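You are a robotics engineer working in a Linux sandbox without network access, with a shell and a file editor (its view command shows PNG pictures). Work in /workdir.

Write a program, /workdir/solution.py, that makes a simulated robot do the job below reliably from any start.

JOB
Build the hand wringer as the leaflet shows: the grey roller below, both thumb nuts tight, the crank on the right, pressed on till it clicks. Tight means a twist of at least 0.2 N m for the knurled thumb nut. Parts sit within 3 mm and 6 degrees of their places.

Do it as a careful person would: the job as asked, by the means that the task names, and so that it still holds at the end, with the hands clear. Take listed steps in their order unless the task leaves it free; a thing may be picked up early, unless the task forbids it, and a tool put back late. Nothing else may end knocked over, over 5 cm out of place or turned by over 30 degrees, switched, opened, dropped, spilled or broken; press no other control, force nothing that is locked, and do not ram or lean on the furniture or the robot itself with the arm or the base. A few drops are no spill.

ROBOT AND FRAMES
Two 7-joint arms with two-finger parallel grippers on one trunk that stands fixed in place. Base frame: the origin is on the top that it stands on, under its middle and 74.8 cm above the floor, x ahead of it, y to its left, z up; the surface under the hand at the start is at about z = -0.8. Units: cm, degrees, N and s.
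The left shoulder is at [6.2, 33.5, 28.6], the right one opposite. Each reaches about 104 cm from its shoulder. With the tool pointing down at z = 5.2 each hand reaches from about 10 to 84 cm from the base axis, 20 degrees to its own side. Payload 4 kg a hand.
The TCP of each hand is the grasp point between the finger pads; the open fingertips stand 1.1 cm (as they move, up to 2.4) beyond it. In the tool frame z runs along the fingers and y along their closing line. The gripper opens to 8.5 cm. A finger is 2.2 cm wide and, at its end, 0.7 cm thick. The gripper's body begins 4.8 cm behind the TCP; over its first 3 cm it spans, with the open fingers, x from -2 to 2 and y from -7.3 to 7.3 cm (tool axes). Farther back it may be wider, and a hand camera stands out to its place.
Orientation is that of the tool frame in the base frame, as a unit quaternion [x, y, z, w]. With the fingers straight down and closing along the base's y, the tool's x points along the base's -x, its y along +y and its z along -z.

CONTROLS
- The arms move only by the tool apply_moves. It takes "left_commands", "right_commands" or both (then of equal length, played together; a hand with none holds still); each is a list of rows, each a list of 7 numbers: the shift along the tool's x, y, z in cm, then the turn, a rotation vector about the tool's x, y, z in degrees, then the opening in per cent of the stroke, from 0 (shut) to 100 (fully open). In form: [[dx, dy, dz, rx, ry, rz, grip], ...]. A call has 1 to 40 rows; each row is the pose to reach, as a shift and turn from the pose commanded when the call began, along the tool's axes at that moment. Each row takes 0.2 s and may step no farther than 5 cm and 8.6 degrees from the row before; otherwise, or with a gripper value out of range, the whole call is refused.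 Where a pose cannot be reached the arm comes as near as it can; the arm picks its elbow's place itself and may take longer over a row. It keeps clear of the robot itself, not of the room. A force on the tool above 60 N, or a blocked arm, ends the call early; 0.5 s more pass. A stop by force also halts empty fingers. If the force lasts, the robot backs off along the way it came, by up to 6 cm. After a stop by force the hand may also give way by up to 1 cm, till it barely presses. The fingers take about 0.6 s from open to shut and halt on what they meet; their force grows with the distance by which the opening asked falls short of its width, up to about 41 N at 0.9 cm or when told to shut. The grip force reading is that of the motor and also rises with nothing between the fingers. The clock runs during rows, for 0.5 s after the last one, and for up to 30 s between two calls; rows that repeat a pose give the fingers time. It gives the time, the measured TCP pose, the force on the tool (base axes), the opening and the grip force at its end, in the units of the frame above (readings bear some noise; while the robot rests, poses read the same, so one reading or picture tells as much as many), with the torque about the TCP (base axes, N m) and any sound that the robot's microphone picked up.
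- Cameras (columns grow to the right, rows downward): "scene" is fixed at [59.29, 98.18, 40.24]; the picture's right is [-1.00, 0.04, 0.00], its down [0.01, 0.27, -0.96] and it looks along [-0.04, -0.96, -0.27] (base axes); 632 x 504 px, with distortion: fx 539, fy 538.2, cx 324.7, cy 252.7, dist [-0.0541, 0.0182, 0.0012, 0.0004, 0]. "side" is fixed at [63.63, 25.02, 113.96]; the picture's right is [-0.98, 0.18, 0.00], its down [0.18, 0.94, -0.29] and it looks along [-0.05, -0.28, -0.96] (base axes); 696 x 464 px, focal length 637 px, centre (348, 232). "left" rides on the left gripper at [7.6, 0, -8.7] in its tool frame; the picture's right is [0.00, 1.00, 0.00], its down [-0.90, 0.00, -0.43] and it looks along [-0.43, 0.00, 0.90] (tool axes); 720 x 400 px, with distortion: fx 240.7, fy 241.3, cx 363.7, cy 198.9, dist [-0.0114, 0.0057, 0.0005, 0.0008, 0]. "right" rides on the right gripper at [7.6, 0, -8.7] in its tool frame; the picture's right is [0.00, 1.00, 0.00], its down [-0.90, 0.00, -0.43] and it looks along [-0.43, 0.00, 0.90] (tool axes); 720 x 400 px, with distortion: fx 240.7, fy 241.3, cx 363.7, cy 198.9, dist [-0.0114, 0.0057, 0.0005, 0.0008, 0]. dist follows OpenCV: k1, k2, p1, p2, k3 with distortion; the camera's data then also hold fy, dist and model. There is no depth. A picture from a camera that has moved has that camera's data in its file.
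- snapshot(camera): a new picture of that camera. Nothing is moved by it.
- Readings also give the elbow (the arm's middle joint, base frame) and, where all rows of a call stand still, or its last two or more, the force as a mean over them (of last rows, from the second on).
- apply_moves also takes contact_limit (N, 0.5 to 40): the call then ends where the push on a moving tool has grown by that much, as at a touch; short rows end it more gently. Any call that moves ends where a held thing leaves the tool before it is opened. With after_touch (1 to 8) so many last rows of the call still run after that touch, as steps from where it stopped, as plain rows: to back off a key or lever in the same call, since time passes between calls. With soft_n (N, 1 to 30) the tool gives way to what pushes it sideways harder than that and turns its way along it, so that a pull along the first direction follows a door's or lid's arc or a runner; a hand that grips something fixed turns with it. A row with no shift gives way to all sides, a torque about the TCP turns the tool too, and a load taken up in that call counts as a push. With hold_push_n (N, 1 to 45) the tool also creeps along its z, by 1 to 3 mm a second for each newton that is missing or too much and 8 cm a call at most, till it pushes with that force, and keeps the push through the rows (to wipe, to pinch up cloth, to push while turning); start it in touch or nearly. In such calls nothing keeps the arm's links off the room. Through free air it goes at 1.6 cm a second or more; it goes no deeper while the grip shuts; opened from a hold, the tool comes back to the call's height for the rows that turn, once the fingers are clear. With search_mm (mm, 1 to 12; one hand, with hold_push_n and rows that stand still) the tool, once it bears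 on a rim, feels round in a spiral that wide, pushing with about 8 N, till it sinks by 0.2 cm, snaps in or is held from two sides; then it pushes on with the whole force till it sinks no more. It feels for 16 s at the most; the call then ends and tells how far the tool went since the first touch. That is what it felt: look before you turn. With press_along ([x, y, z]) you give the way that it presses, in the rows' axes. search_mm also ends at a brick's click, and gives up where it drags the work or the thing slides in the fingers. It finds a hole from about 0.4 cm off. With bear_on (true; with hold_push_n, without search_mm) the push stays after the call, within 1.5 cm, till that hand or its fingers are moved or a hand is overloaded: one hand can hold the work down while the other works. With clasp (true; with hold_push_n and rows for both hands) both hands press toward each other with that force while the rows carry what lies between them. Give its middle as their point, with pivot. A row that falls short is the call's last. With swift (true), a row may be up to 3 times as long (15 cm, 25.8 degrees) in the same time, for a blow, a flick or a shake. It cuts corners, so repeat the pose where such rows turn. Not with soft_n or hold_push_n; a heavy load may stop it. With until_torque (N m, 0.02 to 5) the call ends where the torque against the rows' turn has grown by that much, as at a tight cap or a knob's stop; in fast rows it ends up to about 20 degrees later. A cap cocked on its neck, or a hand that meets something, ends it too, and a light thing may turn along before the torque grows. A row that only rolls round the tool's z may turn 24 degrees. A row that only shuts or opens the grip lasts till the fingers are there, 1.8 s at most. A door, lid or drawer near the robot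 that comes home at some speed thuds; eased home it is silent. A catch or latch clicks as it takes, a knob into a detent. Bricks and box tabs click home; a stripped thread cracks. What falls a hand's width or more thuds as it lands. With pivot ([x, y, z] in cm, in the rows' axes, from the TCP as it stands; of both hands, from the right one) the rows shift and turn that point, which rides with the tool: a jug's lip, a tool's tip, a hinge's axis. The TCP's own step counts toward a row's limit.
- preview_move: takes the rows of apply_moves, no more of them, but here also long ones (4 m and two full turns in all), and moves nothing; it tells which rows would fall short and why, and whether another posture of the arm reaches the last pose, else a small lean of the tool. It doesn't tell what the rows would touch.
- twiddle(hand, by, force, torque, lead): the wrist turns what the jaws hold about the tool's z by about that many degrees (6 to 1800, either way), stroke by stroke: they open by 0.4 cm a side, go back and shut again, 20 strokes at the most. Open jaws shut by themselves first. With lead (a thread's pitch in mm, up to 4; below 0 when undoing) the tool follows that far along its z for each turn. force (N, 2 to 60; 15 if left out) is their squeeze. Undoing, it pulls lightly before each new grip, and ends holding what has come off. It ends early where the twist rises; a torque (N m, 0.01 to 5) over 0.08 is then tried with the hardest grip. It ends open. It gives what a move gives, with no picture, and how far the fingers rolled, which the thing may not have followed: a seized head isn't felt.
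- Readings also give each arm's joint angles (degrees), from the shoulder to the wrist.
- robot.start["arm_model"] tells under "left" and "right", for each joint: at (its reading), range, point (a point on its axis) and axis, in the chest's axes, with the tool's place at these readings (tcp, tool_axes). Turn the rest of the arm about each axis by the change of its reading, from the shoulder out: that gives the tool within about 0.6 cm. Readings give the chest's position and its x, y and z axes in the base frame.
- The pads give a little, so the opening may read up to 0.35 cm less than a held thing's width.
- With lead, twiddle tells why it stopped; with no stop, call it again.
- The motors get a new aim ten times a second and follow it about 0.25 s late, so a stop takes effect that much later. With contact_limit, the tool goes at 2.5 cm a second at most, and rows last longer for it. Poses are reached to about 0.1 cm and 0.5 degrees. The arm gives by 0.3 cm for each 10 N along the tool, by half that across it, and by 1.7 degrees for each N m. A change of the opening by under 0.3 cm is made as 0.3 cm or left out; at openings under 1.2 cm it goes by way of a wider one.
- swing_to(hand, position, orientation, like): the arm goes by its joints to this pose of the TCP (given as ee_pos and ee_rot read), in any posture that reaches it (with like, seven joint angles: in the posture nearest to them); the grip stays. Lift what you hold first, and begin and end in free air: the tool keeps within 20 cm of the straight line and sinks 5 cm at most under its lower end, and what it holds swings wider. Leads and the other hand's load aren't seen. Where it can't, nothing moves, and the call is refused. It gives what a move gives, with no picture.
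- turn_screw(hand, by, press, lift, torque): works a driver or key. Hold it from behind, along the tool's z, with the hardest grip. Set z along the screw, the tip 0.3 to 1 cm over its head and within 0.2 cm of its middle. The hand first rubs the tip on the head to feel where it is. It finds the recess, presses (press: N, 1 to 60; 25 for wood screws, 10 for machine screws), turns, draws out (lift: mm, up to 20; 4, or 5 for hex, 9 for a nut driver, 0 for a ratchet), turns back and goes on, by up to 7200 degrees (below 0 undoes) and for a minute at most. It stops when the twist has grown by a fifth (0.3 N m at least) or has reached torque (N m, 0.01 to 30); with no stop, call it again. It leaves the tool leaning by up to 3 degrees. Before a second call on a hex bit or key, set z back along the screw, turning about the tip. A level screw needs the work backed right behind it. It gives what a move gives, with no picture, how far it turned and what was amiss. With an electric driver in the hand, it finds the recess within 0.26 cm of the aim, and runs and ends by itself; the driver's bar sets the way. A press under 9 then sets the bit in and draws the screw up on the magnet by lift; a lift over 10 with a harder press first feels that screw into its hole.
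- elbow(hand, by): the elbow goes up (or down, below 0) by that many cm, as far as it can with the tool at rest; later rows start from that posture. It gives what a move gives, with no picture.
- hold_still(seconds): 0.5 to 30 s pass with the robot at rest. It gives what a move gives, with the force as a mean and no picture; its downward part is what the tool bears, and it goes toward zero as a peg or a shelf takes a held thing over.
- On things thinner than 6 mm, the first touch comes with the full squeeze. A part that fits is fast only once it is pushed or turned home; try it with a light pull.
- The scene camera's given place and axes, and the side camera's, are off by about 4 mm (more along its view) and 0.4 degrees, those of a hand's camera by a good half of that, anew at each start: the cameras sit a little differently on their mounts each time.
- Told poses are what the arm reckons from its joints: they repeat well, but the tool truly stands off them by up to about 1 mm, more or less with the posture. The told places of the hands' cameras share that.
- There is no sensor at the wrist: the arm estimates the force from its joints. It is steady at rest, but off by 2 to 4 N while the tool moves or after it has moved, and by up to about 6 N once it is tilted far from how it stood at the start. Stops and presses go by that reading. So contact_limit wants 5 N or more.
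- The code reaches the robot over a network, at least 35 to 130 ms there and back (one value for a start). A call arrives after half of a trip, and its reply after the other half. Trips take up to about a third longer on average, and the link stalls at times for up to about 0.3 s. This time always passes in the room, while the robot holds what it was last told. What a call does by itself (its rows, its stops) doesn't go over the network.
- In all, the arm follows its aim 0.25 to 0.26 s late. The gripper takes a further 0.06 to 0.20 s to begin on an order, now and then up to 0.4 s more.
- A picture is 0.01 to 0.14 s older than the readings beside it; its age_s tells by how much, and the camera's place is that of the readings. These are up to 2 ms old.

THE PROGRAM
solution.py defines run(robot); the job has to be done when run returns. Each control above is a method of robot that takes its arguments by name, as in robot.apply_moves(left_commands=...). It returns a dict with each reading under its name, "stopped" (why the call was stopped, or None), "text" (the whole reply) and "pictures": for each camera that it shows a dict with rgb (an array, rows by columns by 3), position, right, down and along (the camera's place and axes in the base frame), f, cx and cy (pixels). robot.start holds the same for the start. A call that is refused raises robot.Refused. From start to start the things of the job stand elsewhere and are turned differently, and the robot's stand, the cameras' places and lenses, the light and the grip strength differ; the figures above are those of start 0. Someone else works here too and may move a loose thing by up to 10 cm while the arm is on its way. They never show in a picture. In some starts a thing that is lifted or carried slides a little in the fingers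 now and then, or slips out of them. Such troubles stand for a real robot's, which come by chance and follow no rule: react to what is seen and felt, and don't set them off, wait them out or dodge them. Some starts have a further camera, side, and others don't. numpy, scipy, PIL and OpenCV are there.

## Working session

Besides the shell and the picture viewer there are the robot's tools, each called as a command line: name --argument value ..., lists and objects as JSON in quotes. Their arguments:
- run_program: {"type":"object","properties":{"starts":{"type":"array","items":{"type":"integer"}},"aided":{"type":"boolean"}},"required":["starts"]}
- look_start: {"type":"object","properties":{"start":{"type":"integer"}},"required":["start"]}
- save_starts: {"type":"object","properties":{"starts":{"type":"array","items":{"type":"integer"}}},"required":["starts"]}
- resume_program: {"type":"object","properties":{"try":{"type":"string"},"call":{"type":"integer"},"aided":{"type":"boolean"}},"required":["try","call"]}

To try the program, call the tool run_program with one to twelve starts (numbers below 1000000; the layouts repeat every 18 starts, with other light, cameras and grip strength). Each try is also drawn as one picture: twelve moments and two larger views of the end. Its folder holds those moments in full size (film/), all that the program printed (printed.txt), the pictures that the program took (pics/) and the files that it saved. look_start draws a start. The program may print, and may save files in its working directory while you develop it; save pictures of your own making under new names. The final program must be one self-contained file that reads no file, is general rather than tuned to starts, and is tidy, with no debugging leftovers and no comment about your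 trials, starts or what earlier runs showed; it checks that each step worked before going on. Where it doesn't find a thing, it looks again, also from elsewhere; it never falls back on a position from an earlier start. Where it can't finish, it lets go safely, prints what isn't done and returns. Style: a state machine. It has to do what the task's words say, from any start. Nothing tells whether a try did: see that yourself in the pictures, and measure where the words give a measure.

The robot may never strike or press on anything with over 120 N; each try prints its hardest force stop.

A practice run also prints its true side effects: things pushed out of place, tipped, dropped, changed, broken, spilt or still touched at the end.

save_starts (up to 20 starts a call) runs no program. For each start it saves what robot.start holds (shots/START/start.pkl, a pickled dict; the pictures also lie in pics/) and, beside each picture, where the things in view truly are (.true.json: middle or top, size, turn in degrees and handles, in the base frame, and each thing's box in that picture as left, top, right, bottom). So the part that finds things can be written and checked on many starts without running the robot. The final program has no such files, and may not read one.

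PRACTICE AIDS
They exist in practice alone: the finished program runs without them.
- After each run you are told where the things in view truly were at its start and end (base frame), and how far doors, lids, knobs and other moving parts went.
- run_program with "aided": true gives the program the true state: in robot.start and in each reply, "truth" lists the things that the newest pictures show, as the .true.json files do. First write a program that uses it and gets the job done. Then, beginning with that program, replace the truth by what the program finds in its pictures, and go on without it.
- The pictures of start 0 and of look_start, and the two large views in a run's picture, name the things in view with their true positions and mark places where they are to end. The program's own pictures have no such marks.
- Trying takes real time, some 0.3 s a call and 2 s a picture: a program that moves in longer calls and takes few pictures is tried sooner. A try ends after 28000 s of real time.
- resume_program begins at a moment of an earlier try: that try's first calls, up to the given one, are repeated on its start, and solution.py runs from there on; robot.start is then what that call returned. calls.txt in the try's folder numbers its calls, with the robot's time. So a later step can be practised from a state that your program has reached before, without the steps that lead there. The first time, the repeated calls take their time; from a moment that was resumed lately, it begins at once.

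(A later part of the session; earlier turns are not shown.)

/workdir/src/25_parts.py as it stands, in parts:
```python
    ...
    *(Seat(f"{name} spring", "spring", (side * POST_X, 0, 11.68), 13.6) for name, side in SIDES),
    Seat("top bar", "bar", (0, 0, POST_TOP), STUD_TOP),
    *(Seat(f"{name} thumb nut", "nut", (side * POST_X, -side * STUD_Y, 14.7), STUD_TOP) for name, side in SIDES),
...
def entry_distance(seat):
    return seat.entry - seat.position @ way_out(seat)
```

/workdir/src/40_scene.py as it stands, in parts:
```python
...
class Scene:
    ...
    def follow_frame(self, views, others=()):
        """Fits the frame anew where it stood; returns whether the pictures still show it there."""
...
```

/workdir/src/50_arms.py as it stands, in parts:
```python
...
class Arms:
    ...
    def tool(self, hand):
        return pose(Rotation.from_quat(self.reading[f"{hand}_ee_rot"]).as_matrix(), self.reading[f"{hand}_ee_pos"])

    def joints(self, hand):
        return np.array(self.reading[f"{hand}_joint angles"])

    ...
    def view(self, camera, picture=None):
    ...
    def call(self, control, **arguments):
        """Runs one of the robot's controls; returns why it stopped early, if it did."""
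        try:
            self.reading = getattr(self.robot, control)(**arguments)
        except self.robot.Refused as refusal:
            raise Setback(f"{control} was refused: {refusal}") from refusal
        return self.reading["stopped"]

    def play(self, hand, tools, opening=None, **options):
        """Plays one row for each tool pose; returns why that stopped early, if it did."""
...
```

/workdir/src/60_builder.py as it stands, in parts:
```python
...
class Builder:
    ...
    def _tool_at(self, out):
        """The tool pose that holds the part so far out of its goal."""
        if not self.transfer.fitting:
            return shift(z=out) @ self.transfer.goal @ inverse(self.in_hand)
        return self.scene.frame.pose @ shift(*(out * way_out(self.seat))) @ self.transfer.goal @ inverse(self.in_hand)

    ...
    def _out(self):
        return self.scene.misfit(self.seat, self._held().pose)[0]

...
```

```bash
cd /workdir && cat dev/wrap.py dev/devsol.py dev/core.py dev/st.py dev/ov.py; cat dev/cfg.json; cat src/30_view.py
```

```text
"""dev wrapper: logs states, fits, calls; saves overlays and resumable state"""
import sys,os,pickle,time,traceback,json,glob
sys.path.insert(0,'/workdir/dev')
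import core
from core import *
from data import draw,NAMES
CFG=json.load(open('/workdir/dev/cfg.json'))
class Proxy:
    def __init__(s,r,n=0): s._r=r;s.start=r.start;s.Refused=r.Refused;s.n=n;s.truth=r.start.get('truth');s.t=0
    def __getattr__(s,name):
        f=getattr(s._r,name)
        def g(**k):
            s.n+=1;r=f(**k);s.truth=r.get('truth') or s.truth;s.t=r.get('time',s.t)
            if name!='snapshot':
                h=k.get('hand') or ('left' if 'left_commands' in k else 'right');t=r['text']
                extra=[l for l in t.split('\n') if not l.startswith(('left','right','chest','time'))]
                if r['stopped'] or name!='apply_moves' or len(k)>1 or extra or CFG.get('all'):
                    print(f"      #{s.n} {name} {h} {({a:b for a,b in k.items() if 'comm' not in a and a not in('hand','position','orientation','like')})} F{r[h+'_force']} M{r[h+'_torque']} o{r[h+'_opening']} p{r[h+'_ee_pos']}",' | '.join(extra)[:400])
                if name=='swing_to': print('      like',np.round(k['like']),'got',r[h+'_joint angles'])
            return r
        return g
def tr(P,thing):
    n={v:k for k,v in NAMES.items()};n['frame']='wringer frame'
    c=[t for t in (P.truth or []) if t['name']==n.get(thing.kind)]
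    if not c: return ''
    t=min(c,key=lambda t:np.linalg.norm(thing.middle-t['centre']))
    return f" err{thing.middle-t['centre']} tilt{lean(thing.pose):.0f}/{t['tilt']} yaw{(np.degrees(np.arctan2(thing.pose[1,0],thing.pose[0,0]))-t['yaw']+45)%90-45:.1f}"
def run(robot):
    out=sys.stdout;sys.stdout=open('log.txt','w',buffering=1)
    try: run2(robot)
    except Exception: traceback.print_exc(file=sys.stdout)
    finally: sys.stdout=out
    print(''.join(l for l in open('log.txt') if l[0] not in ' =')[-1500:])
def run2(robot):
    P=Proxy(robot);depth=[0];os.makedirs('ov',exist_ok=True);pend={}
    def spy(name):
        f=getattr(core,name)
        def g(*a,**k):
            depth[0]+=1
            try: t=f(*a,**k)
            finally: depth[0]-=1
            if depth[0]==0 and t.kind not in('holder','leaflet','board') and (name!='identify' or t.score>.45):
                views=a[1] if name=='search' else a[2];d=''
                if name=='fit':
                    ax=a[5] if len(a)>5 else shift(*t.middle);D=inverse(ax)@t.pose@inverse(a[1])@ax;d=f' d{D[:3,3]}{np.degrees(rotation_vector(D)).round(1)}'
                print(f'    {name} {t.kind} {t.score:.2f}{d}{tr(P,t)}'+(f' at{t.middle.round(1)} lean{lean(t.pose):.0f}' if name=='identify' else ''))
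                if len(views)==1: pend.setdefault(P.n,[views[0],[]])[1].append((t.kind,t.pose,t.score,name))
            return t
        setattr(core,name,g)
    for n in('fit','search','identify'): spy(n)
    if 'arm_model' not in robot.start or robot.start['time']>0:
        d=pickle.load(open(CFG['resume'],'rb'));now=robot.start;P.start=d['start'];B=Builder(P);P.n=d['n']
        B.arms.reading=d['reading'];B.arms.asked,B.arms.corrections,B.arms.gains=d['arms'];B.scene.__dict__.update(d['scene']);B.__dict__.update(d['b']);state=getattr(B,d['state'])
        if B.transfer: B.transfer=B.transfer._replace(grasp=min(grasps(B.transfer.thing.kind),key=lambda g:np.abs(g.tool-B.transfer.grasp.tool).sum()))
    else: B=Builder(P);state=B.find_frame
    def flush():
        for n,(v,ts) in pend.items():
            w=copy.copy(v);w.image=None;w._paints={};w._edges={};w.raw=cv2.imencode('.png',v.raw)[1];w.clear=cv2.imencode('.png',v.clear)[1]
            pickle.dump((w,B.arms.gains[v.camera],ts,[(t.kind,t.pose) for t in B.scene.things()],P.truth),open(f'ov/{n:03d}.pkl','wb'))
        pend.clear()
    if CFG.get('exp'):
        import importlib;importlib.import_module(CFG['exp']).go(B,P);flush();return
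    def logged(f):
        def g():
            nm=f.__name__
            if nm=='approach':
                T=B.transfer;print(f'== {B.seat.name}: {T.hand} cost {T.cost:.1f} fitting {T.fitting} lean {180-lean(T.start@T.grasp.tool):.0f}>{180-lean(T.goal@T.grasp.tool):.0f} w{T.grasp.pinch.width}')
            print(f'  [{P.n}] {nm} t={P.t:.0f} cpu={time.process_time():.0f}',np.array(B.scene.misfit(B.seat,B.arms.tool(B.transfer.hand)@B.in_hand)) if B.in_hand is not None and B.transfer.fitting and nm not in('lift','carry_over') else '',flush=True)
            st={k:v for k,v in P.start.items()}
            if nm in CFG['save']:
                pickle.dump(dict(start=st,n=P.n,reading={k:v for k,v in B.arms.reading.items() if k!='pictures'},arms=(B.arms.asked,B.arms.corrections,B.arms.gains),scene=B.scene.__dict__,b={k:v for k,v in B.__dict__.items() if k not in('arms','scene','planner','scout','first_views') and not callable(v)},state=nm),open(f'st{P.n:03d}_{nm}.pkl','wb'))
            if nm==CFG.get('at','choose') and len(B.scene.fitted)>=CFG.get('stop',99): return None
            try: nxt=f()
            finally: flush()
            return nxt
        g.__name__=f.__name__
        return g
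    for nm in [n for n in vars(Builder) if not n.startswith('_') and callable(getattr(B,n)) and n!='run']: setattr(B,nm,logged(getattr(B,nm)))
    B.find_frame=getattr(B,state.__name__)
    try: B.run()
    except Exception: traceback.print_exc(file=sys.stdout)
import sys; sys.path.insert(0,'/workdir/dev')
from wrap import run
import glob
import os; os.environ.setdefault("OPENBLAS_NUM_THREADS","1")
for _f in sorted(glob.glob('/workdir/src/*.py')): exec(compile(open(_f).read(),_f,'exec'))
np.set_printoptions(precision=2,suppress=True,linewidth=170)
from data import *
def builder(path):
    d=pickle.load(open(glob.glob('/workdir/runs/'+path)[0],'rb'));B=Builder(FakeRobot(d['start']))
    B.arms.reading=d['reading'];B.arms.asked,B.arms.corrections,B.arms.gains=d['arms'];B.scene.__dict__.update(d['scene']);B.__dict__.update(d['b'])
    if B.transfer: B.transfer=B.transfer._replace(grasp=min(grasps(B.transfer.thing.kind),key=lambda g:np.abs(g.tool-B.transfer.grasp.tool).sum()))
    return B
"""ov.py RUN_start n n n ... [-s scale] [-c radius] : overlay of logged fits"""
from data import *
import sys
def loadov(run,n):
    v,g,ts,things,truth=pickle.load(open(glob.glob(f'/workdir/runs/{run}')[0]+f'/ov/{n:03d}.pkl','rb'))
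    v.raw=cv2.imdecode(v.raw,1);v.clear=cv2.imdecode(v.clear,0);v.balance(g);return v,ts,[Thing(*t) for t in things],truth
if __name__=='__main__':
    import argparse
    p=argparse.ArgumentParser();p.add_argument('run');p.add_argument('n',type=int,nargs='+');p.add_argument('-s',type=float,default=2);p.add_argument('-c',type=int,default=110);p.add_argument('-k',type=int,default=3);p.add_argument('-r',action='store_true');a=p.parse_args()
    ims=[]
    for n in a.n:
        v,ts,things,_=loadov(a.run,n);b={}
        for k,P,sc,nm in ts:
            if k not in b or sc>b[k][0]+.03: b[k]=(sc,Thing(k,P))
        T=[x[1] for x in b.values()];im=draw(v,[] if a.r else T,a.s,(T[0].middle,a.c) if a.c else None,T+[t for t in things if t.kind not in b or t.kind!='frame']).copy()
        cv2.putText(im,str(n),(3,16),0,.55,(0,255,255),2);ims.append(im)
    grid_img(ims,min(a.k,len(ims)))
{"save":["choose","recover","insert"],"stop":9,"at":"insert","resume":"/workdir/runs/013_start8/st130_choose.pkl"}

# ---------------------------------------------------------------- pictures

def sample(image, pixels):
    """Interpolated values of an image at an array of (column, row) places."""
    flat = np.float32(pixels).reshape(-1, 2)
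    padded = np.pad(flat, ((0, 256 - len(flat) % 256), (0, 0))).reshape(-1, 256, 2)
    values = cv2.remap(image, padded, None, cv2.INTER_LINEAR, borderMode=cv2.BORDER_REPLICATE)
    return values.reshape(-1, *image.shape[2:])[:len(flat)].reshape(*np.shape(pixels)[:-1], *image.shape[2:])


class Lens:
    """Projection of one picture; its pose is the camera's told place times the mount's correction."""

    def __init__(self, picture, correction):
        axes = Rotation.from_matrix(np.array([picture[k] for k in ("right", "down", "along")]).T).as_matrix()
        self.told = pose(axes, picture["position"])
        self.pose = self.told @ correction
        self.focal = np.array([picture["f"], picture.get("fy", picture["f"])])
        self.centre = np.array([picture["cx"], picture["cy"]]) - 0.5
        self.distortion = picture.get("dist", np.zeros(5))
        self.size = np.array(picture["rgb"].shape[1::-1])

    def project(self, points):
        local = carry(inverse(self.pose), points)
        depth = np.maximum(local[..., 2], 1e-3)
        x, y = np.clip(local[..., 0] / depth, -2.5, 2.5), np.clip(local[..., 1] / depth, -2.5, 2.5)
        k1, k2, p1, p2, k3 = self.distortion
        r2 = x * x + y * y
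        swell = 1 + r2 * (k1 + r2 * (k2 + r2 * k3))
        return np.stack([x * swell + 2 * p1 * x * y + p2 * (r2 + 2 * x * x),
                         y * swell + 2 * p2 * x * y + p1 * (r2 + 2 * y * y)], axis=-1) * self.focal + self.centre

    def slopes(self, points):
        """How each point's pixel moves as the point moves along the base's axes: (point, column or row, axis)."""
        pixels = self.project(points[:, None] + 0.01 * np.eye(4, 3))
        return np.swapaxes(pixels[:, :3] - pixels[:, 3:], 1, 2) / 0.01

    def within(self, pixels, margin=3):
        return ((pixels > margin) & (pixels < self.size - 1 - margin)).all(axis=-1)


def ramp(values, low, high):
    return np.clip((values - low) / (high - low), 0, 1)


def finger_solids(opening):
    """Convex solids in the tool frame that cover what a hand's camera sees of its own gripper."""
    half, tip = opening / 2, fingertip(opening)
    solids = ([box(1.1, (half, half + 0.7), (tip - 3.8, tip - 0.3)), box(0.8, (half, half + 0.7), (tip,))],
              [box(0.85, (half + 0.5, half + 1.35), (tip - 4.5, tip - 0.6))],
              [box(1.35, (half, half + 1.7), (tip - 6, tip - 3.8)), box(1.35, (half + 3.3,), (tip - 6, tip - 4.5))],
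              [box(1.95, (half - 0.1, half + 1.4), (tip - 5.2,)), box(1.95, (0.5, 2.2), (-8,))],
              [box(1.3, (half + 1.5, half + 3.3), (tip - 5,)), box(1.3, (4.5, 7.4), (-8,))])
    return [s for solid in solids for s in mirrored(solid, "y")] + [box(3.5, 3.0, (-8, -6.9))]


class View(Lens):
    """A picture with its colour classes, its edges, and the pixels that the robot itself does not cover."""

    BINS = 8

    def __init__(self, camera, picture, correction, gains):
        super().__init__(picture, correction)
        self.camera = camera
        self.raw = picture["rgb"]
        self.clear = np.ones(self.raw.shape[:2], np.uint8)
        self.tool = self.opening = None
        self.balance(gains)

    def balance(self, gains):
        self.image = cv2.GaussianBlur(np.float32(self.raw) * np.float32(gains), (0, 0), 0.7)
        self._paints, self._edges = {}, {}

    def mask_gripper(self, tool, opening):
        self.tool, self.opening = tool, opening
        for solid in finger_solids(opening):
            outline = cv2.convexHull(np.int32(self.project(carry(tool, solid)).round()))
            cv2.fillConvexPoly(self.clear, outline, 0)
            cv2.polylines(self.clear, [outline], True, 0, 4)

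    def mask_spheres(self, centres, radii):
        depths = carry(inverse(self.pose), centres)[:, 2]
        for pixel, depth, radius in zip(self.project(centres), depths, radii):
            if depth > radius:
                cv2.circle(self.clear, np.int32(pixel).tolist(), int(self.focal[0] * radius / depth) + 2, 0, -1)

    def unmasked(self):
        whole = copy.copy(self)
        whole.clear = np.ones_like(self.clear)
        return whole

    def moved_to(self, tool):
        """The same hand camera with its tool elsewhere, to tell what it would see from there."""
        moved = copy.copy(self)
        moved.pose = tool @ inverse(self.tool) @ self.pose
        return moved

    def shows(self, pixels):
        return self.within(pixels) & (self.look_up(self.clear, pixels) > 0)

    def look_up(self, chart, pixels, *more):
        columns, rows = (np.clip((pixels[..., i] + 0.5).astype(np.int32), 0, self.size[i] - 1) for i in (0, 1))
        return chart[(rows, columns, *more)]

    def paint(self, name):
        """For each pixel, how much it looks like that material, from 0 to 1."""
        if name not in self._paints:
            self._paints[name] = np.float32(self._classify(name))
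        return self._paints[name]

    def _classify(self, name):
        """Colours are judged against the board, which the gains make mid grey."""
        smooth = cv2.GaussianBlur(self.image, (0, 0), 0.8) + 3
        bright = smooth[..., 1] / 128
        red, blue = np.log(smooth[..., 0] / smooth[..., 1]), np.log(smooth[..., 2] / smooth[..., 1])
        plain = ramp(np.abs(red + blue), 0.22, 0.12)
        if name == "green":
            return ramp(red, -0.1, -0.24)
        if name == "red":
            return ramp(red + 0.4 * blue, 0.3, 0.5)
        if name == "gold":
            return ramp(-blue - red, 0.12, 0.3) * ramp(red, -0.1, 0) * ramp(blue, -0.2, -0.35)
        if name == "wood":
            return ramp(red - blue, 0.2, 0.3) * plain
        if name == "board":
            return ramp(np.hypot(red, blue), 0.12, 0.04) * ramp(bright, 0.3, 0.5)
        if name == "slate":
            return ramp(blue, 0.015, 0.06) * ramp(bright, 1.0, 0.8) * ramp(np.abs(red), 0.15, 0.08)
        if name == "white":
            pale = np.maximum(ramp(red - blue, 0.015, 0.06) * ramp(bright, 0.3, 0.5), ramp(bright, 1.3, 1.5))
            return pale * ramp(red - blue, 0.27, 0.18) * plain
        spread = cv2.GaussianBlur(np.abs(self.image[..., 1] - cv2.GaussianBlur(self.image[..., 1], (0, 0), 2.5)), (0, 0), 2)
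        return ramp(spread, 2.5, 8) * ramp(red - blue, 0.15, 0.05) * ramp(red, -0.15, -0.05)

    def edges(self, slack):
        """Edge strength from 0 to 1 for each of BINS directions, spread over slack pixels."""
        if slack not in self._edges:
            dx, dy = (cv2.Sobel(self.image, -1, *order, scale=1 / 8) for order in ((1, 0), (0, 1)))
            xx, xy, yy = (cv2.GaussianBlur(cv2.transform(a * b, np.ones((1, 3))), (0, 0), 0.7)
                          for a, b in ((dx, dx), (dx, dy), (dy, dy)))
            layers = []
            for angle in np.arange(self.BINS) * 2 * np.pi / self.BINS:
                along = np.sqrt(np.maximum(float(np.cos(angle)) * (xx - yy) + float(2 * np.sin(angle)) * xy, 0))
                strength = along / (along + 5) * along ** 2 / (xx + yy + 3)
                layers.append(cv2.GaussianBlur(strength, (0, 0), slack) if slack else strength)
            self._edges[slack] = np.stack(layers, axis=-1).astype(np.float16)
        return self._edges[slack]
```

```bash
cd /workdir && sed -i 's/Seat("top bar", "bar", (0, 0, POST_TOP), STUD_TOP)/Seat("top bar", "bar", (0, 0, 14.12), STUD_TOP)/' src/25_parts.py && cat dev/cfg.json && cat solution.py && tail -30 runs/014_start8/log.txt | cut -c1-220
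```

```text
{"save":["choose","recover","insert"],"stop":9,"at":"insert","resume":"/workdir/runs/013_start8/st130_choose.pkl"}
import sys; sys.path.insert(0,'/workdir/dev')
from wrap import run
  [136] carry_over t=295 cpu=1 
    fit bar 0.65 d[ 0.01  0.02 -0.01][ 0.7 -0.1 -0. ] err[ 0.01  0.01 -0.  ] tilt1/1 yaw0.1
    search bar 0.65 err[0.   0.   0.18] tilt1/1 yaw0.1
    fit frame 0.76 d[-0.   -0.02  0.02][ 0.   0.  -0.2] err[ 0.04 -0.04 -0.01] tilt0/0 yaw-0.3
  [138] align t=300 cpu=2 [4.02 0.09 0.66]
      #139 apply_moves left {'contact_limit': 8.0} F[0.2, 0.6, -1.4] M[-0.04, 0.24, 0.1] o1.58 p[52.4, 10.66, 20.19] 
    fit bar 0.73 d[ 0.04 -0.03 -0.04][ 0.4 -0.1 -0. ] err[-0.03 -0.    0.02] tilt0/1 yaw0.6
    search bar 0.74 err[-0.03 -0.    0.1 ] tilt1/1 yaw0.6
    fit frame 0.79 d[ 0.01 -0.03 -0.03][-0.   0.  -0.1] err[ 0.05 -0.07 -0.06] tilt0/0 yaw-0.4
  [140] insert t=301 cpu=2 [2.2  0.08 0.48]
      #141 apply_moves left {'contact_limit': 8.0} F[2.5, -0.3, -1.5] M[0.27, 0.46, -0.02] o1.58 p[52.37, 10.53, 18.26] stopped in row 15 (left hand): the force on the tool changed by as much as was asked; the commanded 
    fit bar 0.73 d[-0.   -0.02 -0.04][-0.4 -0.2  0.1] err[ 0.01 -0.03  0.04] tilt1/1 yaw0.6
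    search bar 0.74 err[ 0.01 -0.03  0.1 ] tilt1/1 yaw0.6
    fit frame 0.79 d[0.02 0.01 0.02][-0.   0.  -0.1] err[ 0.06 -0.06 -0.01] tilt0/0 yaw0.5
  [143] insert t=306 cpu=2 [2.17 0.09 0.6 ]
      #144 apply_moves left {'contact_limit': 12.0} F[2.0, 1.2, -3.2] M[-0.08, 0.58, -0.02] o1.58 p[52.48, 10.63, 18.26] stopped in row 16 (left hand): the force on the tool changed by as much as was asked; the commanded
    fit bar 0.71 d[ 0.01  0.01 -0.03][-0.6 -0.1 -0. ] err[0.02 0.03 0.07] tilt1/0 yaw0.4
    search bar 0.73 err[0.02 0.03 0.12] tilt1/0 yaw0.4
    fit frame 0.78 d[-0.   -0.01 -0.02][-0.   0.  -0.2] err[ 0.06 -0.08 -0.06] tilt0/0 yaw0.3
  [146] insert t=312 cpu=2 [2.24 0.05 0.57]
      #147 apply_moves left {'contact_limit': 16.0} F[0.0, 0.8, 10.5] M[0.21, 0.49, 0.14] o1.58 p[52.42, 10.56, 18.24] 
    fit bar 0.77 d[ 0.01 -0.01 -0.04][-0.4 -0.3 -0.1] err[ 0.05 -0.04  0.07] tilt1/0 yaw0.4
    search bar 0.77 err[ 0.05 -0.04  0.09] tilt1/0 yaw0.4
    fit frame 0.79 d[ 0.   -0.01  0.01][-0.  0.  0.] err[ 0.06 -0.08 -0.02] tilt0/0 yaw0.4
  [149] insert t=317 cpu=3 [1.51 0.06 0.58]
      #150 apply_moves left {'contact_limit': 20.0} F[-0.1, 1.8, 13.4] M[0.33, 0.89, -0.05] o1.58 p[52.39, 10.62, 18.22] 
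top bar: it jams 0.3 cm short of its seat
  [150] recover t=321 cpu=3 [0.3  0.05 0.45]
  [150] give_up t=321 cpu=3 [0.3  0.05 0.45]
not done: top bar, left thumb nut, right thumb nut, crank
```

resume_program --try "013_start8" --call 130 --aided true

```text
start 8: the program ran to its end; ended at 332 s after 27 calls; force stops 0; side effects: pb nut0 is still touched; picture: runs/015_start8/film.png
truly, at the start (base frame, cm): bearing liner middle [51.9, -22.2, 4.8], turned -168.0 degrees; pressure block middle [67.0, -20.3, 2.3], turned 80.0 degrees; wringer spring middle [55.8, 32.0, 1.8], turned -98.0 degrees; bearing liner middle [54.9, -10.8, 4.8], turned 118.0 degrees; pressure block middle [57.0, 38.8, 3.2], turned 19.0 degrees; wringer spring middle [49.0, 40.5, 1.8], turned -115.0 degrees; grey roller middle [60.3, -15.8, 2.7], turned -12.0 degrees; yellow roller middle [70.2, 29.2, 2.7], turned -12.0 degrees; top bar middle [36.8, -20.5, 1.9], turned -155.0 degrees; knurled thumb nut middle [67.8, -1.6, 1.6], turned -39.0 degrees; knurled thumb nut middle [71.7, 12.9, 1.6], turned -136.0 degrees; wringer crank middle [61.3, 33.9, 1.8], turned -123.0 degrees; hand wringer leaflet middle [25.6, 18.0, 13.1], turned 68.0 degrees; wringer frame middle [52.2, 10.1, 8.6], turned 78.0 degrees; wringer board middle [56.1, 9.2, 1.3], turned 78.0 degrees; canning lid middle [18.8, -53.8, 20.9], turned 158.0 degrees
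truly, at the end (base frame, cm): bearing liner middle [50.3, 0.8, 7.0], turned -102.0 degrees; pressure block middle [54.2, 19.4, 11.8], turned 78.0 degrees; wringer spring middle [54.2, 19.4, 13.6], turned -127.0 degrees; bearing liner middle [54.3, 19.4, 7.0], turned 78.0 degrees; pressure block middle [50.2, 0.8, 11.8], turned -102.0 degrees; wringer spring middle [50.2, 0.8, 13.6], turned 125.0 degrees; grey roller middle [52.2, 10.1, 4.7], turned -12.0 degrees; yellow roller middle [52.5, 11.0, 8.7], turned -12.0 degrees; top bar middle [52.3, 10.0, 16.0], turned -102.0 degrees; knurled thumb nut middle [48.3, 1.2, 17.7], turned 20.0 degrees; knurled thumb nut middle [71.7, 12.9, 1.6], turned -136.0 degrees; wringer crank middle [61.3, 33.9, 1.8], turned -123.0 degrees; wringer frame middle [52.2, 10.1, 8.6], turned 78.0 degrees; wringer board middle [56.1, 9.2, 1.3], turned 78.0 degrees; hand wringer leaflet middle [25.6, 18.0, 13.1], turned 68.0 degrees
truly, parts that move: jar sealer pump slides from 0 (shut) to 40 (open) mm: -0 at the start, -0 to -0 on the way, -0 at the end
```

```bash
cd /workdir && cat runs/015_start8/log.txt | cut -c1-220 | tail -32; ls runs/015_start8 runs/015_start8/ov
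```

```text
  [138] align t=298 cpu=2 [3.74 0.17 0.86]
      #139 apply_moves left {'contact_limit': 8.0} F[2.4, 0.6, -1.1] M[0.24, 0.48, 0.0] o1.65 p[52.26, 10.35, 20.07] 
    fit bar 0.70 d[-0.02 -0.04 -0.07][ 0.3 -0.  -0.4] err[-0.    0.04 -0.03] tilt0/0 yaw-0.0
    search bar 0.74 err[0.01 0.04 0.14] tilt1/0 yaw-0.1
    fit frame 0.78 d[ 0.08 -0.01 -0.03][-0.  0.  0.] err[ 0.08 -0.06 -0.06] tilt0/0 yaw-0.5
  [140] insert t=300 cpu=2 [2.02 0.09 0.51]
      #141 apply_moves left {'contact_limit': 8.0} F[0.2, 0.9, -1.2] M[0.28, 0.54, 0.17] o1.65 p[52.35, 10.29, 18.97] stopped in row 10 (left hand): the force on the tool changed by as much as was asked; the commanded po
    fit bar 0.52 d[ 0.17 -0.03  0.09][-0.3 -2.5  0.1] err[ 0.01 -0.1   0.07] tilt3/4 yaw0.1
    search bar 0.76 err[0.04 0.06 0.11] tilt4/4 yaw0.1
    fit frame 0.80 d[ 0.01 -0.01 -0.03][-0.   0.  -0.1] err[ 0.09 -0.07 -0.06] tilt0/0 yaw-0.6
  [143] insert t=304 cpu=2 [1.97 0.07 4.33]
      #144 apply_moves left {'contact_limit': 12.0} F[1.8, 1.5, -1.6] M[-0.16, 0.46, 0.04] o1.58 p[52.34, 10.48, 18.16] stopped in row 16 (left hand): the force on the tool changed by as much as was asked; the commanded 
  [144] release t=308 cpu=2 [0.14 0.01 0.62]
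    search bar 0.82 err[-0.03  0.06 -0.01] tilt3/0 yaw-0.4
    search bar 0.82 err[-0.02  0.1   0.02] tilt3/0 yaw-0.3
  [147] choose t=311 cpu=2 
== left thumb nut: right cost 1.6 fitting True lean 0>0 w2.58
  [147] approach t=311 cpu=3 
    search nut 0.90 err[-0.03 -0.03 -0.06] tilt1/0 yaw-18.3
  [150] grip t=321 cpu=3 
      #151 apply_moves right {'contact_limit': 8.0} F[1.4, 0.5, -1.6] M[-0.03, 0.29, -0.13] o4.65 p[67.75, -1.7, 3.62] 
  [152] lift t=326 cpu=3 
  [153] carry_over t=328 cpu=3 
    fit nut 0.76 d[ 0.1  -0.01  0.04][-0. -0. -0.] err[0.01 0.05 0.02] tilt0/1 yaw-16.8
    search nut 0.76 err[-0.    0.06  0.03] tilt1/1 yaw-16.8
    fit frame 0.72 d[-0.12  0.05  0.06][ 0.  -0.   0.3] err[-0.03 -0.02  0.03] tilt0/0 yaw-0.3
  [155] align t=330 cpu=3 [3.03 0.1  0.4 ]
      #156 apply_moves right {'contact_limit': 8.0} F[0.0, 1.2, -1.9] M[-0.25, 0.16, -0.03] o2.51 p[48.32, 1.21, 19.73] 
    fit nut 0.70 d[-0.1  -0.   -0.05][ 0.  -0.4  0. ] err[-0.02  0.   -0.05] tilt0/0 yaw-17.4
    search nut 0.72 err[ 0.04  0.01 -0.1 ] tilt2/0 yaw-17.4
    fit frame 0.74 d[0.07 0.02 0.09][ 0. -0.  0.] err[0.04 0.   0.06] tilt0/0 yaw-0.3
  [157] insert t=332 cpu=3 [1.34 0.04 0.13]
runs/015_start8:
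calls.txt
film
film.png
log.txt
ov
pics
printed.txt
solution.py
st130_choose.pkl
st140_insert.pkl
st143_insert.pkl
st147_choose.pkl
st157_insert.pkl

runs/015_start8/ov:
133.pkl
138.pkl
140.pkl
143.pkl
147.pkl
150.pkl
155.pkl
157.pkl
```

```bash
cd /workdir && cat > dev/e1.py <<'E'
from core import *
def T(P,*names):
    for t in P.truth:
        if any(n in t['name'] for n in names): print('   truth',t['name'],t['centre'],t['yaw'],t['tilt'])
def go(B,P):
    h=B.transfer.hand;A=B.arms
    e=entry_distance(B.seat)
    A.play(h,[B._tool_at(o) for o in np.arange(e+.4,-0.3,-0.08)],contact_limit=6)
    print('  out',B._out());A.view(h);T(P,'nut','frame','bar')
    for i in range(3):
        t=P.t
        A.call('twiddle',hand=h,by=720,lead=1.0,force=20,torque=0.3)
        print('  ',P.t-t,A.reading['text'][-500:].replace('\n',' | '),A.tool(h)[:3,3],A.joints(h))
        A.view(h);T(P,'nut','frame','bar')
E
echo '{"save":["choose","recover","insert"],"stop":9,"at":"insert","resume":"/workdir/runs/015_start8/st157_insert.pkl","exp":"e1"}' > dev/cfg.json
```

```text
(no output)
```

resume_program --try "015_start8" --call 157 --aided true

```text
start 8: the program ran to its end; ended at 503 s after 8 calls; force stops 0; side effects: none; picture: runs/016_start8/film.png
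truly, at the start (base frame, cm): bearing liner middle [51.9, -22.2, 4.8], turned -168.0 degrees; pressure block middle [67.0, -20.3, 2.3], turned 80.0 degrees; wringer spring middle [55.8, 32.0, 1.8], turned -98.0 degrees; bearing liner middle [54.9, -10.8, 4.8], turned 118.0 degrees; pressure block middle [57.0, 38.8, 3.2], turned 19.0 degrees; wringer spring middle [49.0, 40.5, 1.8], turned -115.0 degrees; grey roller middle [60.3, -15.8, 2.7], turned -12.0 degrees; yellow roller middle [70.2, 29.2, 2.7], turned -12.0 degrees; top bar middle [36.8, -20.5, 1.9], turned -155.0 degrees; knurled thumb nut middle [67.8, -1.6, 1.6], turned -39.0 degrees; knurled thumb nut middle [71.7, 12.9, 1.6], turned -136.0 degrees; wringer crank middle [61.3, 33.9, 1.8], turned -123.0 degrees; hand wringer leaflet middle [25.6, 18.0, 13.1], turned 68.0 degrees; wringer frame middle [52.2, 10.1, 8.6], turned 78.0 degrees; wringer board middle [56.1, 9.2, 1.3], turned 78.0 degrees; canning lid middle [18.8, -53.8, 20.9], turned 158.0 degrees
truly, at the end (base frame, cm): bearing liner middle [50.3, 0.8, 7.0], turned -102.0 degrees; pressure block middle [54.3, 19.4, 11.8], turned 78.0 degrees; wringer spring middle [54.2, 19.4, 13.6], turned -128.0 degrees; bearing liner middle [54.4, 19.4, 7.0], turned 78.0 degrees; pressure block middle [50.2, 0.8, 11.8], turned -102.0 degrees; wringer spring middle [50.1, 0.8, 13.6], turned 125.0 degrees; grey roller middle [52.2, 10.1, 4.7], turned -12.0 degrees; yellow roller middle [52.6, 11.0, 8.7], turned -12.0 degrees; top bar middle [52.3, 10.1, 16.0], turned -102.0 degrees; knurled thumb nut middle [48.3, 1.2, 16.4], turned 17.0 degrees; knurled thumb nut middle [71.7, 12.9, 1.6], turned -136.0 degrees; wringer crank middle [61.3, 33.9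, 1.8], turned -123.0 degrees; wringer frame middle [52.3, 10.1, 8.6], turned 78.0 degrees; wringer board middle [56.1, 9.2, 1.3], turned 78.0 degrees; hand wringer leaflet middle [25.6, 18.0, 13.1], turned 68.0 degrees
truly, parts that move: jar sealer pump slides from 0 (shut) to 40 (open) mm: -0 at the start, -0 to -0 on the way, -0 at the end
```

```bash
cd /workdir && cat runs/016_start8/log.txt | cut -c1-700
```

```text
      #158 apply_moves right {'contact_limit': 6} F[2.0, 0.3, -2.2] M[-0.17, 0.42, -0.2] o2.51 p[48.37, 1.23, 19.05] stopped in row 11 (right hand): the force on the tool changed by as much as was asked; the commanded pose now lies on the row's line, as far along as the tool got
  out 0.6566269489474408
   truth top bar [52.3, 10.1, 16.0] -102.0 0
   truth knurled thumb nut [48.3, 1.2, 17.0] 20.0 0
   truth knurled thumb nut [71.7, 12.9, 1.6] -136.0 0
   truth wringer frame [52.3, 10.1, 8.6] 78.0 0
      #160 twiddle right {'by': 720, 'lead': 1.0, 'force': 20, 'torque': 0.3} F[-0.2, 0.4, -2.2] M[-0.01, 0.15, -0.19] o3.83 p[48.23, 1.24, 18.89] fingers rolled: 720.0 | strokes: 5
   49.19999999999999 -1.6, 95.4, 50.2] | left_elbow: [1.4, 26.7, 69.9] | right_ee_pos: [48.23, 1.24, 18.89] | right_ee_rot: [1.0, 0.021, -0.006, 0.002] | right_force: [-0.2, 0.4, -2.2] | right_mean force: [-0.21, 0.54, -2.14] | right_torque: [-0.01, 0.15, -0.19] | right_opening: 3.83 | right_grip_force: 0.0 | right_joint angles: [40.2, 37.6, 2.7, 75.0, -2.1, 68.1, -34.9] | right_elbow: [25.99, -16.8, 61.92] | chest position: [0.0, 0.0, 28.58] | chest axes: [[1.0, 0.0, 0.0], [0.0, 1.0, 0.0], [0.0, 0.0, 1.0]] | fingers rolled: 720.0 | strokes: 5 [48.23  1.24 18.89] [ 40.2  37.6   2.7  75.   -2.1  68.1 -34.9]
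   truth top bar [52.3, 10.1, 16.0] -102.0 0
   truth knurled thumb nut [48.3, 1.2, 16.8] 18.0 0
   truth knurled thumb nut [71.7, 12.9, 1.6] -136.0 0
   truth wringer frame [52.3, 10.1, 8.6] 78.0 0
      #162 twiddle right {'by': 720, 'lead': 1.0, 'force': 20, 'torque': 0.3} F[1.4, 0.9, -3.6] M[-0.2, 0.4, -0.19] o3.8 p[48.29, 1.24, 18.74] fingers rolled: 720.0 | strokes: 6
   59.19999999999999 95.1, -1.6, 95.4, 50.1] | left_elbow: [1.4, 26.7, 69.9] | right_ee_pos: [48.29, 1.24, 18.74] | right_ee_rot: [1.0, 0.021, -0.01, 0.004] | right_force: [1.4, 0.9, -3.6] | right_mean force: [1.39, 0.79, -3.49] | right_torque: [-0.2, 0.4, -0.19] | right_opening: 3.8 | right_grip_force: 0.0 | right_joint angles: [38.3, 38.1, -0.7, 74.3, 0.1, 68.7, -36.6] | right_elbow: [26.69, -17.28, 61.7] | chest position: [0.0, 0.0, 28.58] | chest axes: [[1.0, 0.0, 0.0], [0.0, 1.0, 0.0], [0.0, 0.0, 1.0]] | fingers rolled: 720.0 | strokes: 6 [48.29  1.24 18.74] [ 38.3  38.1  -0.7  74.3   0.1  68.7 -36.6]
   truth top bar [52.3, 10.1, 16.0] -102.0 0
   truth knurled thumb nut [48.3, 1.2, 16.6] 18.0 0
   truth knurled thumb nut [71.7, 12.9, 1.6] -136.0 0
   truth wringer frame [52.3, 10.1, 8.6] 78.0 0
      #164 twiddle right {'by': 720, 'lead': 1.0, 'force': 20, 'torque': 0.3} F[1.7, -0.5, -0.8] M[0.03, 0.44, -0.32] o3.83 p[48.3, 1.25, 18.65] fingers rolled: 720.0 | strokes: 6
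   59.5 1, -1.6, 95.4, 50.1] | left_elbow: [1.4, 26.7, 69.9] | right_ee_pos: [48.3, 1.25, 18.65] | right_ee_rot: [1.0, 0.017, -0.007, 0.003] | right_force: [1.7, -0.5, -0.8] | right_mean force: [1.64, -0.59, -0.85] | right_torque: [0.03, 0.44, -0.32] | right_opening: 3.83 | right_grip_force: 0.0 | right_joint angles: [40.0, 37.9, 2.4, 74.8, -1.8, 68.1, -35.4] | right_elbow: [26.2, -16.8, 61.81] | chest position: [0.0, 0.0, 28.58] | chest axes: [[1.0, 0.0, 0.0], [0.0, 1.0, 0.0], [0.0, 0.0, 1.0]] | fingers rolled: 720.0 | strokes: 6 [48.3   1.25 18.65] [ 40.   37.9   2.4  74.8  -1.8  68.1 -35.4]
   truth top bar [52.3, 10.1, 16.0] -102.0 0
   truth knurled thumb nut [48.3, 1.2, 16.4] 17.0 0
   truth knurled thumb nut [71.7, 12.9, 1.6] -136.0 0
   truth wringer frame [52.3, 10.1, 8.6] 78.0 0
```

```bash
cd /workdir && cat > dev/e1.py <<'E'
from core import *
def T(P,*names):
    for t in P.truth:
        if any(n in t['name'] for n in names): print('   truth',t['name'],t['centre'],t['yaw'],t['tilt'],t['size'])
def go(B,P):
    h=B.transfer.hand;A=B.arms;A.reading=P._r.start
    for i in range(2):
        t=P.t
        A.call('twiddle',hand=h,by=720,lead=1.0,force=20,torque=0.3)
        print('  ',P.t-t,{k:v for k,v in A.reading.items() if not k.startswith(('left','right','chest','text'))},A.tool(h)[:3,3],A.joints(h))
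        A.view(h);T(P,'nut','frame','bar')
    P.snapshot(camera='scene')
E
echo '{"save":["choose","recover","insert"],"stop":9,"at":"insert","resume":"/workdir/runs/015_start8/st157_insert.pkl","exp":"e1"}' > dev/cfg.json; tail -3 runs/016_start8/calls.txt | cut -c1-200
```

```text
163 443.5 s snapshot
164 502.9 s twiddle
165 503.1 s snapshot
```

resume_program --try "016_start8" --call 165 --aided true

```text
start 8: the program ran to its end; ended at 527 s after 5 calls; force stops 0; side effects: none; picture: runs/017_start8/film.png
truly, at the start (base frame, cm): bearing liner middle [51.9, -22.2, 4.8], turned -168.0 degrees; pressure block middle [67.0, -20.3, 2.3], turned 80.0 degrees; wringer spring middle [55.8, 32.0, 1.8], turned -98.0 degrees; bearing liner middle [54.9, -10.8, 4.8], turned 118.0 degrees; pressure block middle [57.0, 38.8, 3.2], turned 19.0 degrees; wringer spring middle [49.0, 40.5, 1.8], turned -115.0 degrees; grey roller middle [60.3, -15.8, 2.7], turned -12.0 degrees; yellow roller middle [70.2, 29.2, 2.7], turned -12.0 degrees; top bar middle [36.8, -20.5, 1.9], turned -155.0 degrees; knurled thumb nut middle [67.8, -1.6, 1.6], turned -39.0 degrees; knurled thumb nut middle [71.7, 12.9, 1.6], turned -136.0 degrees; wringer crank middle [61.3, 33.9, 1.8], turned -123.0 degrees; hand wringer leaflet middle [25.6, 18.0, 13.1], turned 68.0 degrees; wringer frame middle [52.2, 10.1, 8.6], turned 78.0 degrees; wringer board middle [56.1, 9.2, 1.3], turned 78.0 degrees; canning lid middle [18.8, -53.8, 20.9], turned 158.0 degrees
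truly, at the end (base frame, cm): bearing liner middle [50.3, 0.8, 7.0], turned -102.0 degrees; pressure block middle [54.3, 19.4, 11.8], turned 78.0 degrees; wringer spring middle [54.2, 19.4, 13.6], turned -128.0 degrees; bearing liner middle [54.4, 19.4, 7.0], turned 78.0 degrees; pressure block middle [50.2, 0.8, 11.8], turned -102.0 degrees; wringer spring middle [50.1, 0.8, 13.6], turned 125.0 degrees; grey roller middle [52.2, 10.1, 4.7], turned -12.0 degrees; yellow roller middle [52.6, 11.0, 8.7], turned -12.0 degrees; top bar middle [52.3, 10.1, 16.0], turned -102.0 degrees; knurled thumb nut middle [48.3, 1.2, 16.4], turned 5.0 degrees; knurled thumb nut middle [71.7, 12.9, 1.6], turned -136.0 degrees; wringer crank middle [61.3, 33.9, 1.8], turned -123.0 degrees; wringer frame middle [52.3, 10.1, 8.6], turned 78.0 degrees; wringer board middle [56.1, 9.2, 1.3], turned 78.0 degrees; hand wringer leaflet middle [25.6, 18.0, 13.1], turned 68.0 degrees
```

```bash
cd /workdir && cat runs/017_start8/log.txt | cut -c1-700; ls runs/017_start8/pics
```

```text
      #158 twiddle right {'by': 720, 'lead': 1.0, 'force': 20, 'torque': 0.3} F[1.2, 1.0, -1.6] M[-0.21, 0.41, -0.15] o3.83 p[48.3, 1.24, 18.63] fingers rolled: 2.0 | strokes: 2 | stopped: the twist at the wrist rose to the torque asked for
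   514.9 {'stopped': 'the twist at the wrist rose to the torque asked for', 'time': 514.9, 'fingers rolled': 2.0, 'strokes': 2, 'truth': [{'name': 'bearing liner', 'centre': [50.3, 0.8, 7.0], 'size': [2.3, 3.4, 8.2], 'yaw': -102.0, 'tilt': 0, 'foot_top_z': [2.9, 11.1]}, {'name': 'pressure block', 'centre': [54.3, 19.4, 11.8], 'size': [2.3, 3.4, 5.0], 'yaw': 78.0, 'tilt': 2, 'foot_top_z': [9.2, 14.4]}, {'name': 'wringer spring', 'centre': [54.2, 19.4, 13.6], 'size': [1.9, 1.9, 2.2], 'yaw': -128.0, 'tilt': 2, 'foot_top_z': [12.4, 14.7]}, {'name': 'bearing liner', 'centre': [54.4, 19.4, 7.0], 'size': [2.3, 3.4, 8.2], 'yaw': 78.0, 'tilt': 0, 'foot_top_z': [2.9, 11.1]}, {'name': 'pressure block',
   truth top bar [52.3, 10.1, 16.0] -102.0 0 [21.2, 5.6, 2.4]
   truth knurled thumb nut [48.3, 1.2, 16.4] 8.0 0 [2.6, 2.6, 1.7]
   truth knurled thumb nut [71.7, 12.9, 1.6] -136.0 0 [2.6, 2.6, 1.7]
   truth wringer frame [52.3, 10.1, 8.6] 78.0 0 [22.0, 12.0, 15.6]
      #160 twiddle right {'by': 720, 'lead': 1.0, 'force': 20, 'torque': 0.3} F[0.1, 0.4, -2.4] M[0.03, 0.15, -0.12] o3.83 p[48.29, 1.24, 18.61] fingers rolled: 2.0 | strokes: 2 | stopped: the twist at the wrist rose to the torque asked for
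   11.300000000000068 {'stopped': 'the twist at the wrist rose to the torque asked for', 'time': 526.2, 'fingers rolled': 2.0, 'strokes': 2, 'truth': [{'name': 'bearing liner', 'centre': [50.3, 0.8, 7.0], 'size': [2.3, 3.4, 8.2], 'yaw': -102.0, 'tilt': 0, 'foot_top_z': [2.9, 11.1]}, {'name': 'pressure block', 'centre': [54.3, 19.4, 11.8], 'size': [2.3, 3.4, 5.0], 'yaw': 78.0, 'tilt': 2, 'foot_top_z': [9.2, 14.4]}, {'name': 'wringer spring', 'centre': [54.2, 19.4, 13.6], 'size': [1.9, 1.9, 2.2], 'yaw': -128.0, 'tilt': 2, 'foot_top_z': [12.4, 14.7]}, {'name': 'bearing liner', 'centre': [54.4, 19.4, 7.0], 'size': [2.3, 3.4, 8.2], 'yaw': 78.0, 'tilt': 0, 'foot_top_z': [2.9, 11.1]}, {'name': 'pre
   truth top bar [52.3, 10.1, 16.0] -102.0 0 [21.2, 5.6, 2.4]
   truth knurled thumb nut [48.3, 1.2, 16.4] 5.0 0 [2.6, 2.6, 1.7]
   truth knurled thumb nut [71.7, 12.9, 1.6] -136.0 0 [2.6, 2.6, 1.7]
   truth wringer frame [52.3, 10.1, 8.6] 78.0 0 [22.0, 12.0, 15.6]
204_right.json
204_right.png
206_right.json
206_right.png
208_right.json
208_right.png
209_scene.json
209_scene.png
```

```bash
cd /workdir && cat > dev/e1.py <<'E'
from core import *
def T(P,*names):
    print('   truth',[(t['name'][-5:],t['centre'],t['yaw'],t['tilt']) for t in P.truth if any(n in t['name'] for n in names)])
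def go(B,P):
    h=B.transfer.hand;A=B.arms;A.reading=P._r.start
    for q in (0.1,0.2,0.3,0.4,0.5,0.7,1.0):
        t=P.t
        A.call('twiddle',hand=h,by=180,lead=1.0,force=20,torque=q)
        v=A.view(h);T(P,'nut','frame');B.scene.follow_frame([v])
E
```

```text
(no output)
```

resume_program --try "016_start8" --call 165 --aided true

```text
start 8: the program ran to its end; ended at 622 s after 14 calls; force stops 0; side effects: none; picture: runs/018_start8/film.png
truly, at the start (base frame, cm): bearing liner middle [51.9, -22.2, 4.8], turned -168.0 degrees; pressure block middle [67.0, -20.3, 2.3], turned 80.0 degrees; wringer spring middle [55.8, 32.0, 1.8], turned -98.0 degrees; bearing liner middle [54.9, -10.8, 4.8], turned 118.0 degrees; pressure block middle [57.0, 38.8, 3.2], turned 19.0 degrees; wringer spring middle [49.0, 40.5, 1.8], turned -115.0 degrees; grey roller middle [60.3, -15.8, 2.7], turned -12.0 degrees; yellow roller middle [70.2, 29.2, 2.7], turned -12.0 degrees; top bar middle [36.8, -20.5, 1.9], turned -155.0 degrees; knurled thumb nut middle [67.8, -1.6, 1.6], turned -39.0 degrees; knurled thumb nut middle [71.7, 12.9, 1.6], turned -136.0 degrees; wringer crank middle [61.3, 33.9, 1.8], turned -123.0 degrees; hand wringer leaflet middle [25.6, 18.0, 13.1], turned 68.0 degrees; wringer frame middle [52.2, 10.1, 8.6], turned 78.0 degrees; wringer board middle [56.1, 9.2, 1.3], turned 78.0 degrees; canning lid middle [18.8, -53.8, 20.9], turned 158.0 degrees
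truly, at the end (base frame, cm): bearing liner middle [50.3, 0.8, 7.0], turned -103.0 degrees; pressure block middle [54.3, 19.4, 11.8], turned 77.0 degrees; wringer spring middle [54.2, 19.4, 13.6], turned -128.0 degrees; bearing liner middle [54.4, 19.4, 7.0], turned 77.0 degrees; pressure block middle [50.2, 0.8, 11.8], turned -103.0 degrees; wringer spring middle [50.1, 0.8, 13.6], turned 125.0 degrees; grey roller middle [52.2, 10.1, 4.7], turned -13.0 degrees; yellow roller middle [52.6, 11.0, 8.7], turned -13.0 degrees; top bar middle [52.3, 10.1, 16.0], turned -103.0 degrees; knurled thumb nut middle [48.3, 1.2, 16.4], turned -13.0 degrees; knurled thumb nut middle [71.7, 12.9, 1.6], turned -136.0 degrees; wringer crank middle [61.3, 33.9, 1.8], turned -123.0 degrees; wringer frame middle [52.3, 10.1, 8.6], turned 77.0 degrees; wringer board middle [56.1, 9.2, 1.3], turned 78.0 degrees; hand wringer leaflet middle [25.6, 18.0, 13.1], turned 68.0 degrees
```

```bash
cd /workdir && cat runs/018_start8/log.txt | cut -c1-400
```

```text
      #158 twiddle right {'by': 180, 'lead': 1.0, 'force': 20, 'torque': 0.1} F[1.3, -0.5, -0.2] M[0.17, 0.45, -0.2] o3.83 p[48.31, 1.24, 18.65] fingers rolled: 1.0 | strokes: 2 | stopped: the twist at the wrist rose to the torque asked for
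   truth [('b nut', [48.3, 1.2, 16.4], 9.0, 0), ('b nut', [71.7, 12.9, 1.6], -136.0, 0), ('frame', [52.3, 10.1, 8.6], 78.0, 0)]
    fit frame 0.80 d[-0.03 -0.   -0.01][-0.  -0.  -0.1] err[-0.09 -0.   -0.04] tilt0/0 yaw-0.4
      #160 twiddle right {'by': 180, 'lead': 1.0, 'force': 20, 'torque': 0.2} F[1.6, -1.0, -1.5] M[0.18, 0.47, -0.2] o3.83 p[48.33, 1.23, 18.63] fingers rolled: 2.0 | strokes: 2 | stopped: the twist at the wrist rose to the torque asked for
   truth [('b nut', [48.3, 1.2, 16.4], 1.0, 0), ('b nut', [71.7, 12.9, 1.6], -136.0, 0), ('frame', [52.3, 10.1, 8.6], 78.0, 0)]
    fit frame 0.80 d[-0.03 -0.    0.03][ 0.  -0.   0.1] err[-0.11 -0.   -0.  ] tilt0/0 yaw-0.4
      #162 twiddle right {'by': 180, 'lead': 1.0, 'force': 20, 'torque': 0.3} F[2.3, -0.4, -1.3] M[0.07, 0.51, -0.22] o3.83 p[48.39, 1.2, 18.59] fingers rolled: 1.0 | strokes: 2 | stopped: the twist at the wrist rose to the torque asked for
   truth [('b nut', [48.3, 1.2, 16.4], -3.0, 0), ('b nut', [71.7, 12.9, 1.6], -136.0, 0), ('frame', [52.3, 10.1, 8.6], 78.0, 0)]
    fit frame 0.79 d[0.01 0.01 0.03][-0. -0. -0.] err[-0.09  0.   -0.  ] tilt0/0 yaw-0.4
      #164 twiddle right {'by': 180, 'lead': 1.0, 'force': 20, 'torque': 0.4} F[0.9, 0.0, -1.7] M[0.06, 0.23, -0.03] o3.83 p[48.37, 1.2, 18.57] fingers rolled: 1.0 | strokes: 2 | stopped: the twist at the wrist rose to the torque asked for
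   truth [('b nut', [48.3, 1.2, 16.4], -6.0, 0), ('b nut', [71.7, 12.9, 1.6], -136.0, 0), ('frame', [52.3, 10.1, 8.6], 78.0, 0)]
    fit frame 0.80 d[-0.01  0.01  0.05][-0. -0. -0.] err[-0.1   0.01  0.02] tilt0/0 yaw-0.4
      #166 twiddle right {'by': 180, 'lead': 1.0, 'force': 20, 'torque': 0.5} F[1.6, -0.5, -1.0] M[0.14, 0.48, -0.1] o3.83 p[48.3, 1.21, 18.5] fingers rolled: 180.0 | strokes: 3
   truth [('b nut', [48.3, 1.2, 16.4], -9.0, 0), ('b nut', [71.7, 12.9, 1.6], -136.0, 0), ('frame', [52.3, 10.1, 8.6], 78.0, 0)]
    fit frame 0.76 d[0.05 0.02 0.04][ 0.  0. -0.] err[-0.04  0.03  0.01] tilt0/0 yaw-0.4
      #168 twiddle right {'by': 180, 'lead': 1.0, 'force': 20, 'torque': 0.7} F[1.2, 1.4, -3.1] M[-0.24, 0.36, -0.14] o3.83 p[48.31, 1.22, 18.49] fingers rolled: 180.0 | strokes: 3
   truth [('b nut', [48.3, 1.2, 16.4], -11.0, 0), ('b nut', [71.7, 12.9, 1.6], -136.0, 0), ('frame', [52.3, 10.1, 8.6], 78.0, 0)]
    fit frame 0.78 d[ 0.01 -0.02  0.03][ 0.   0.  -0.1] err[-0.04  0.01 -0.  ] tilt0/0 yaw-0.5
      #170 twiddle right {'by': 180, 'lead': 1.0, 'force': 20, 'torque': 1.0} F[2.7, 0.1, -1.1] M[0.0, 0.68, -0.08] o3.83 p[48.28, 1.22, 18.41] fingers rolled: 180.0 | strokes: 3
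   truth [('b nut', [48.3, 1.2, 16.4], -13.0, 0), ('b nut', [71.7, 12.9, 1.6], -136.0, 0), ('frame', [52.3, 10.1, 8.6], 77.0, 0)]
    fit frame 0.77 d[-0.03  0.02  0.05][ 0.   0.  -0.1] err[-0.07  0.03  0.02] tilt0/0 yaw0.4
```

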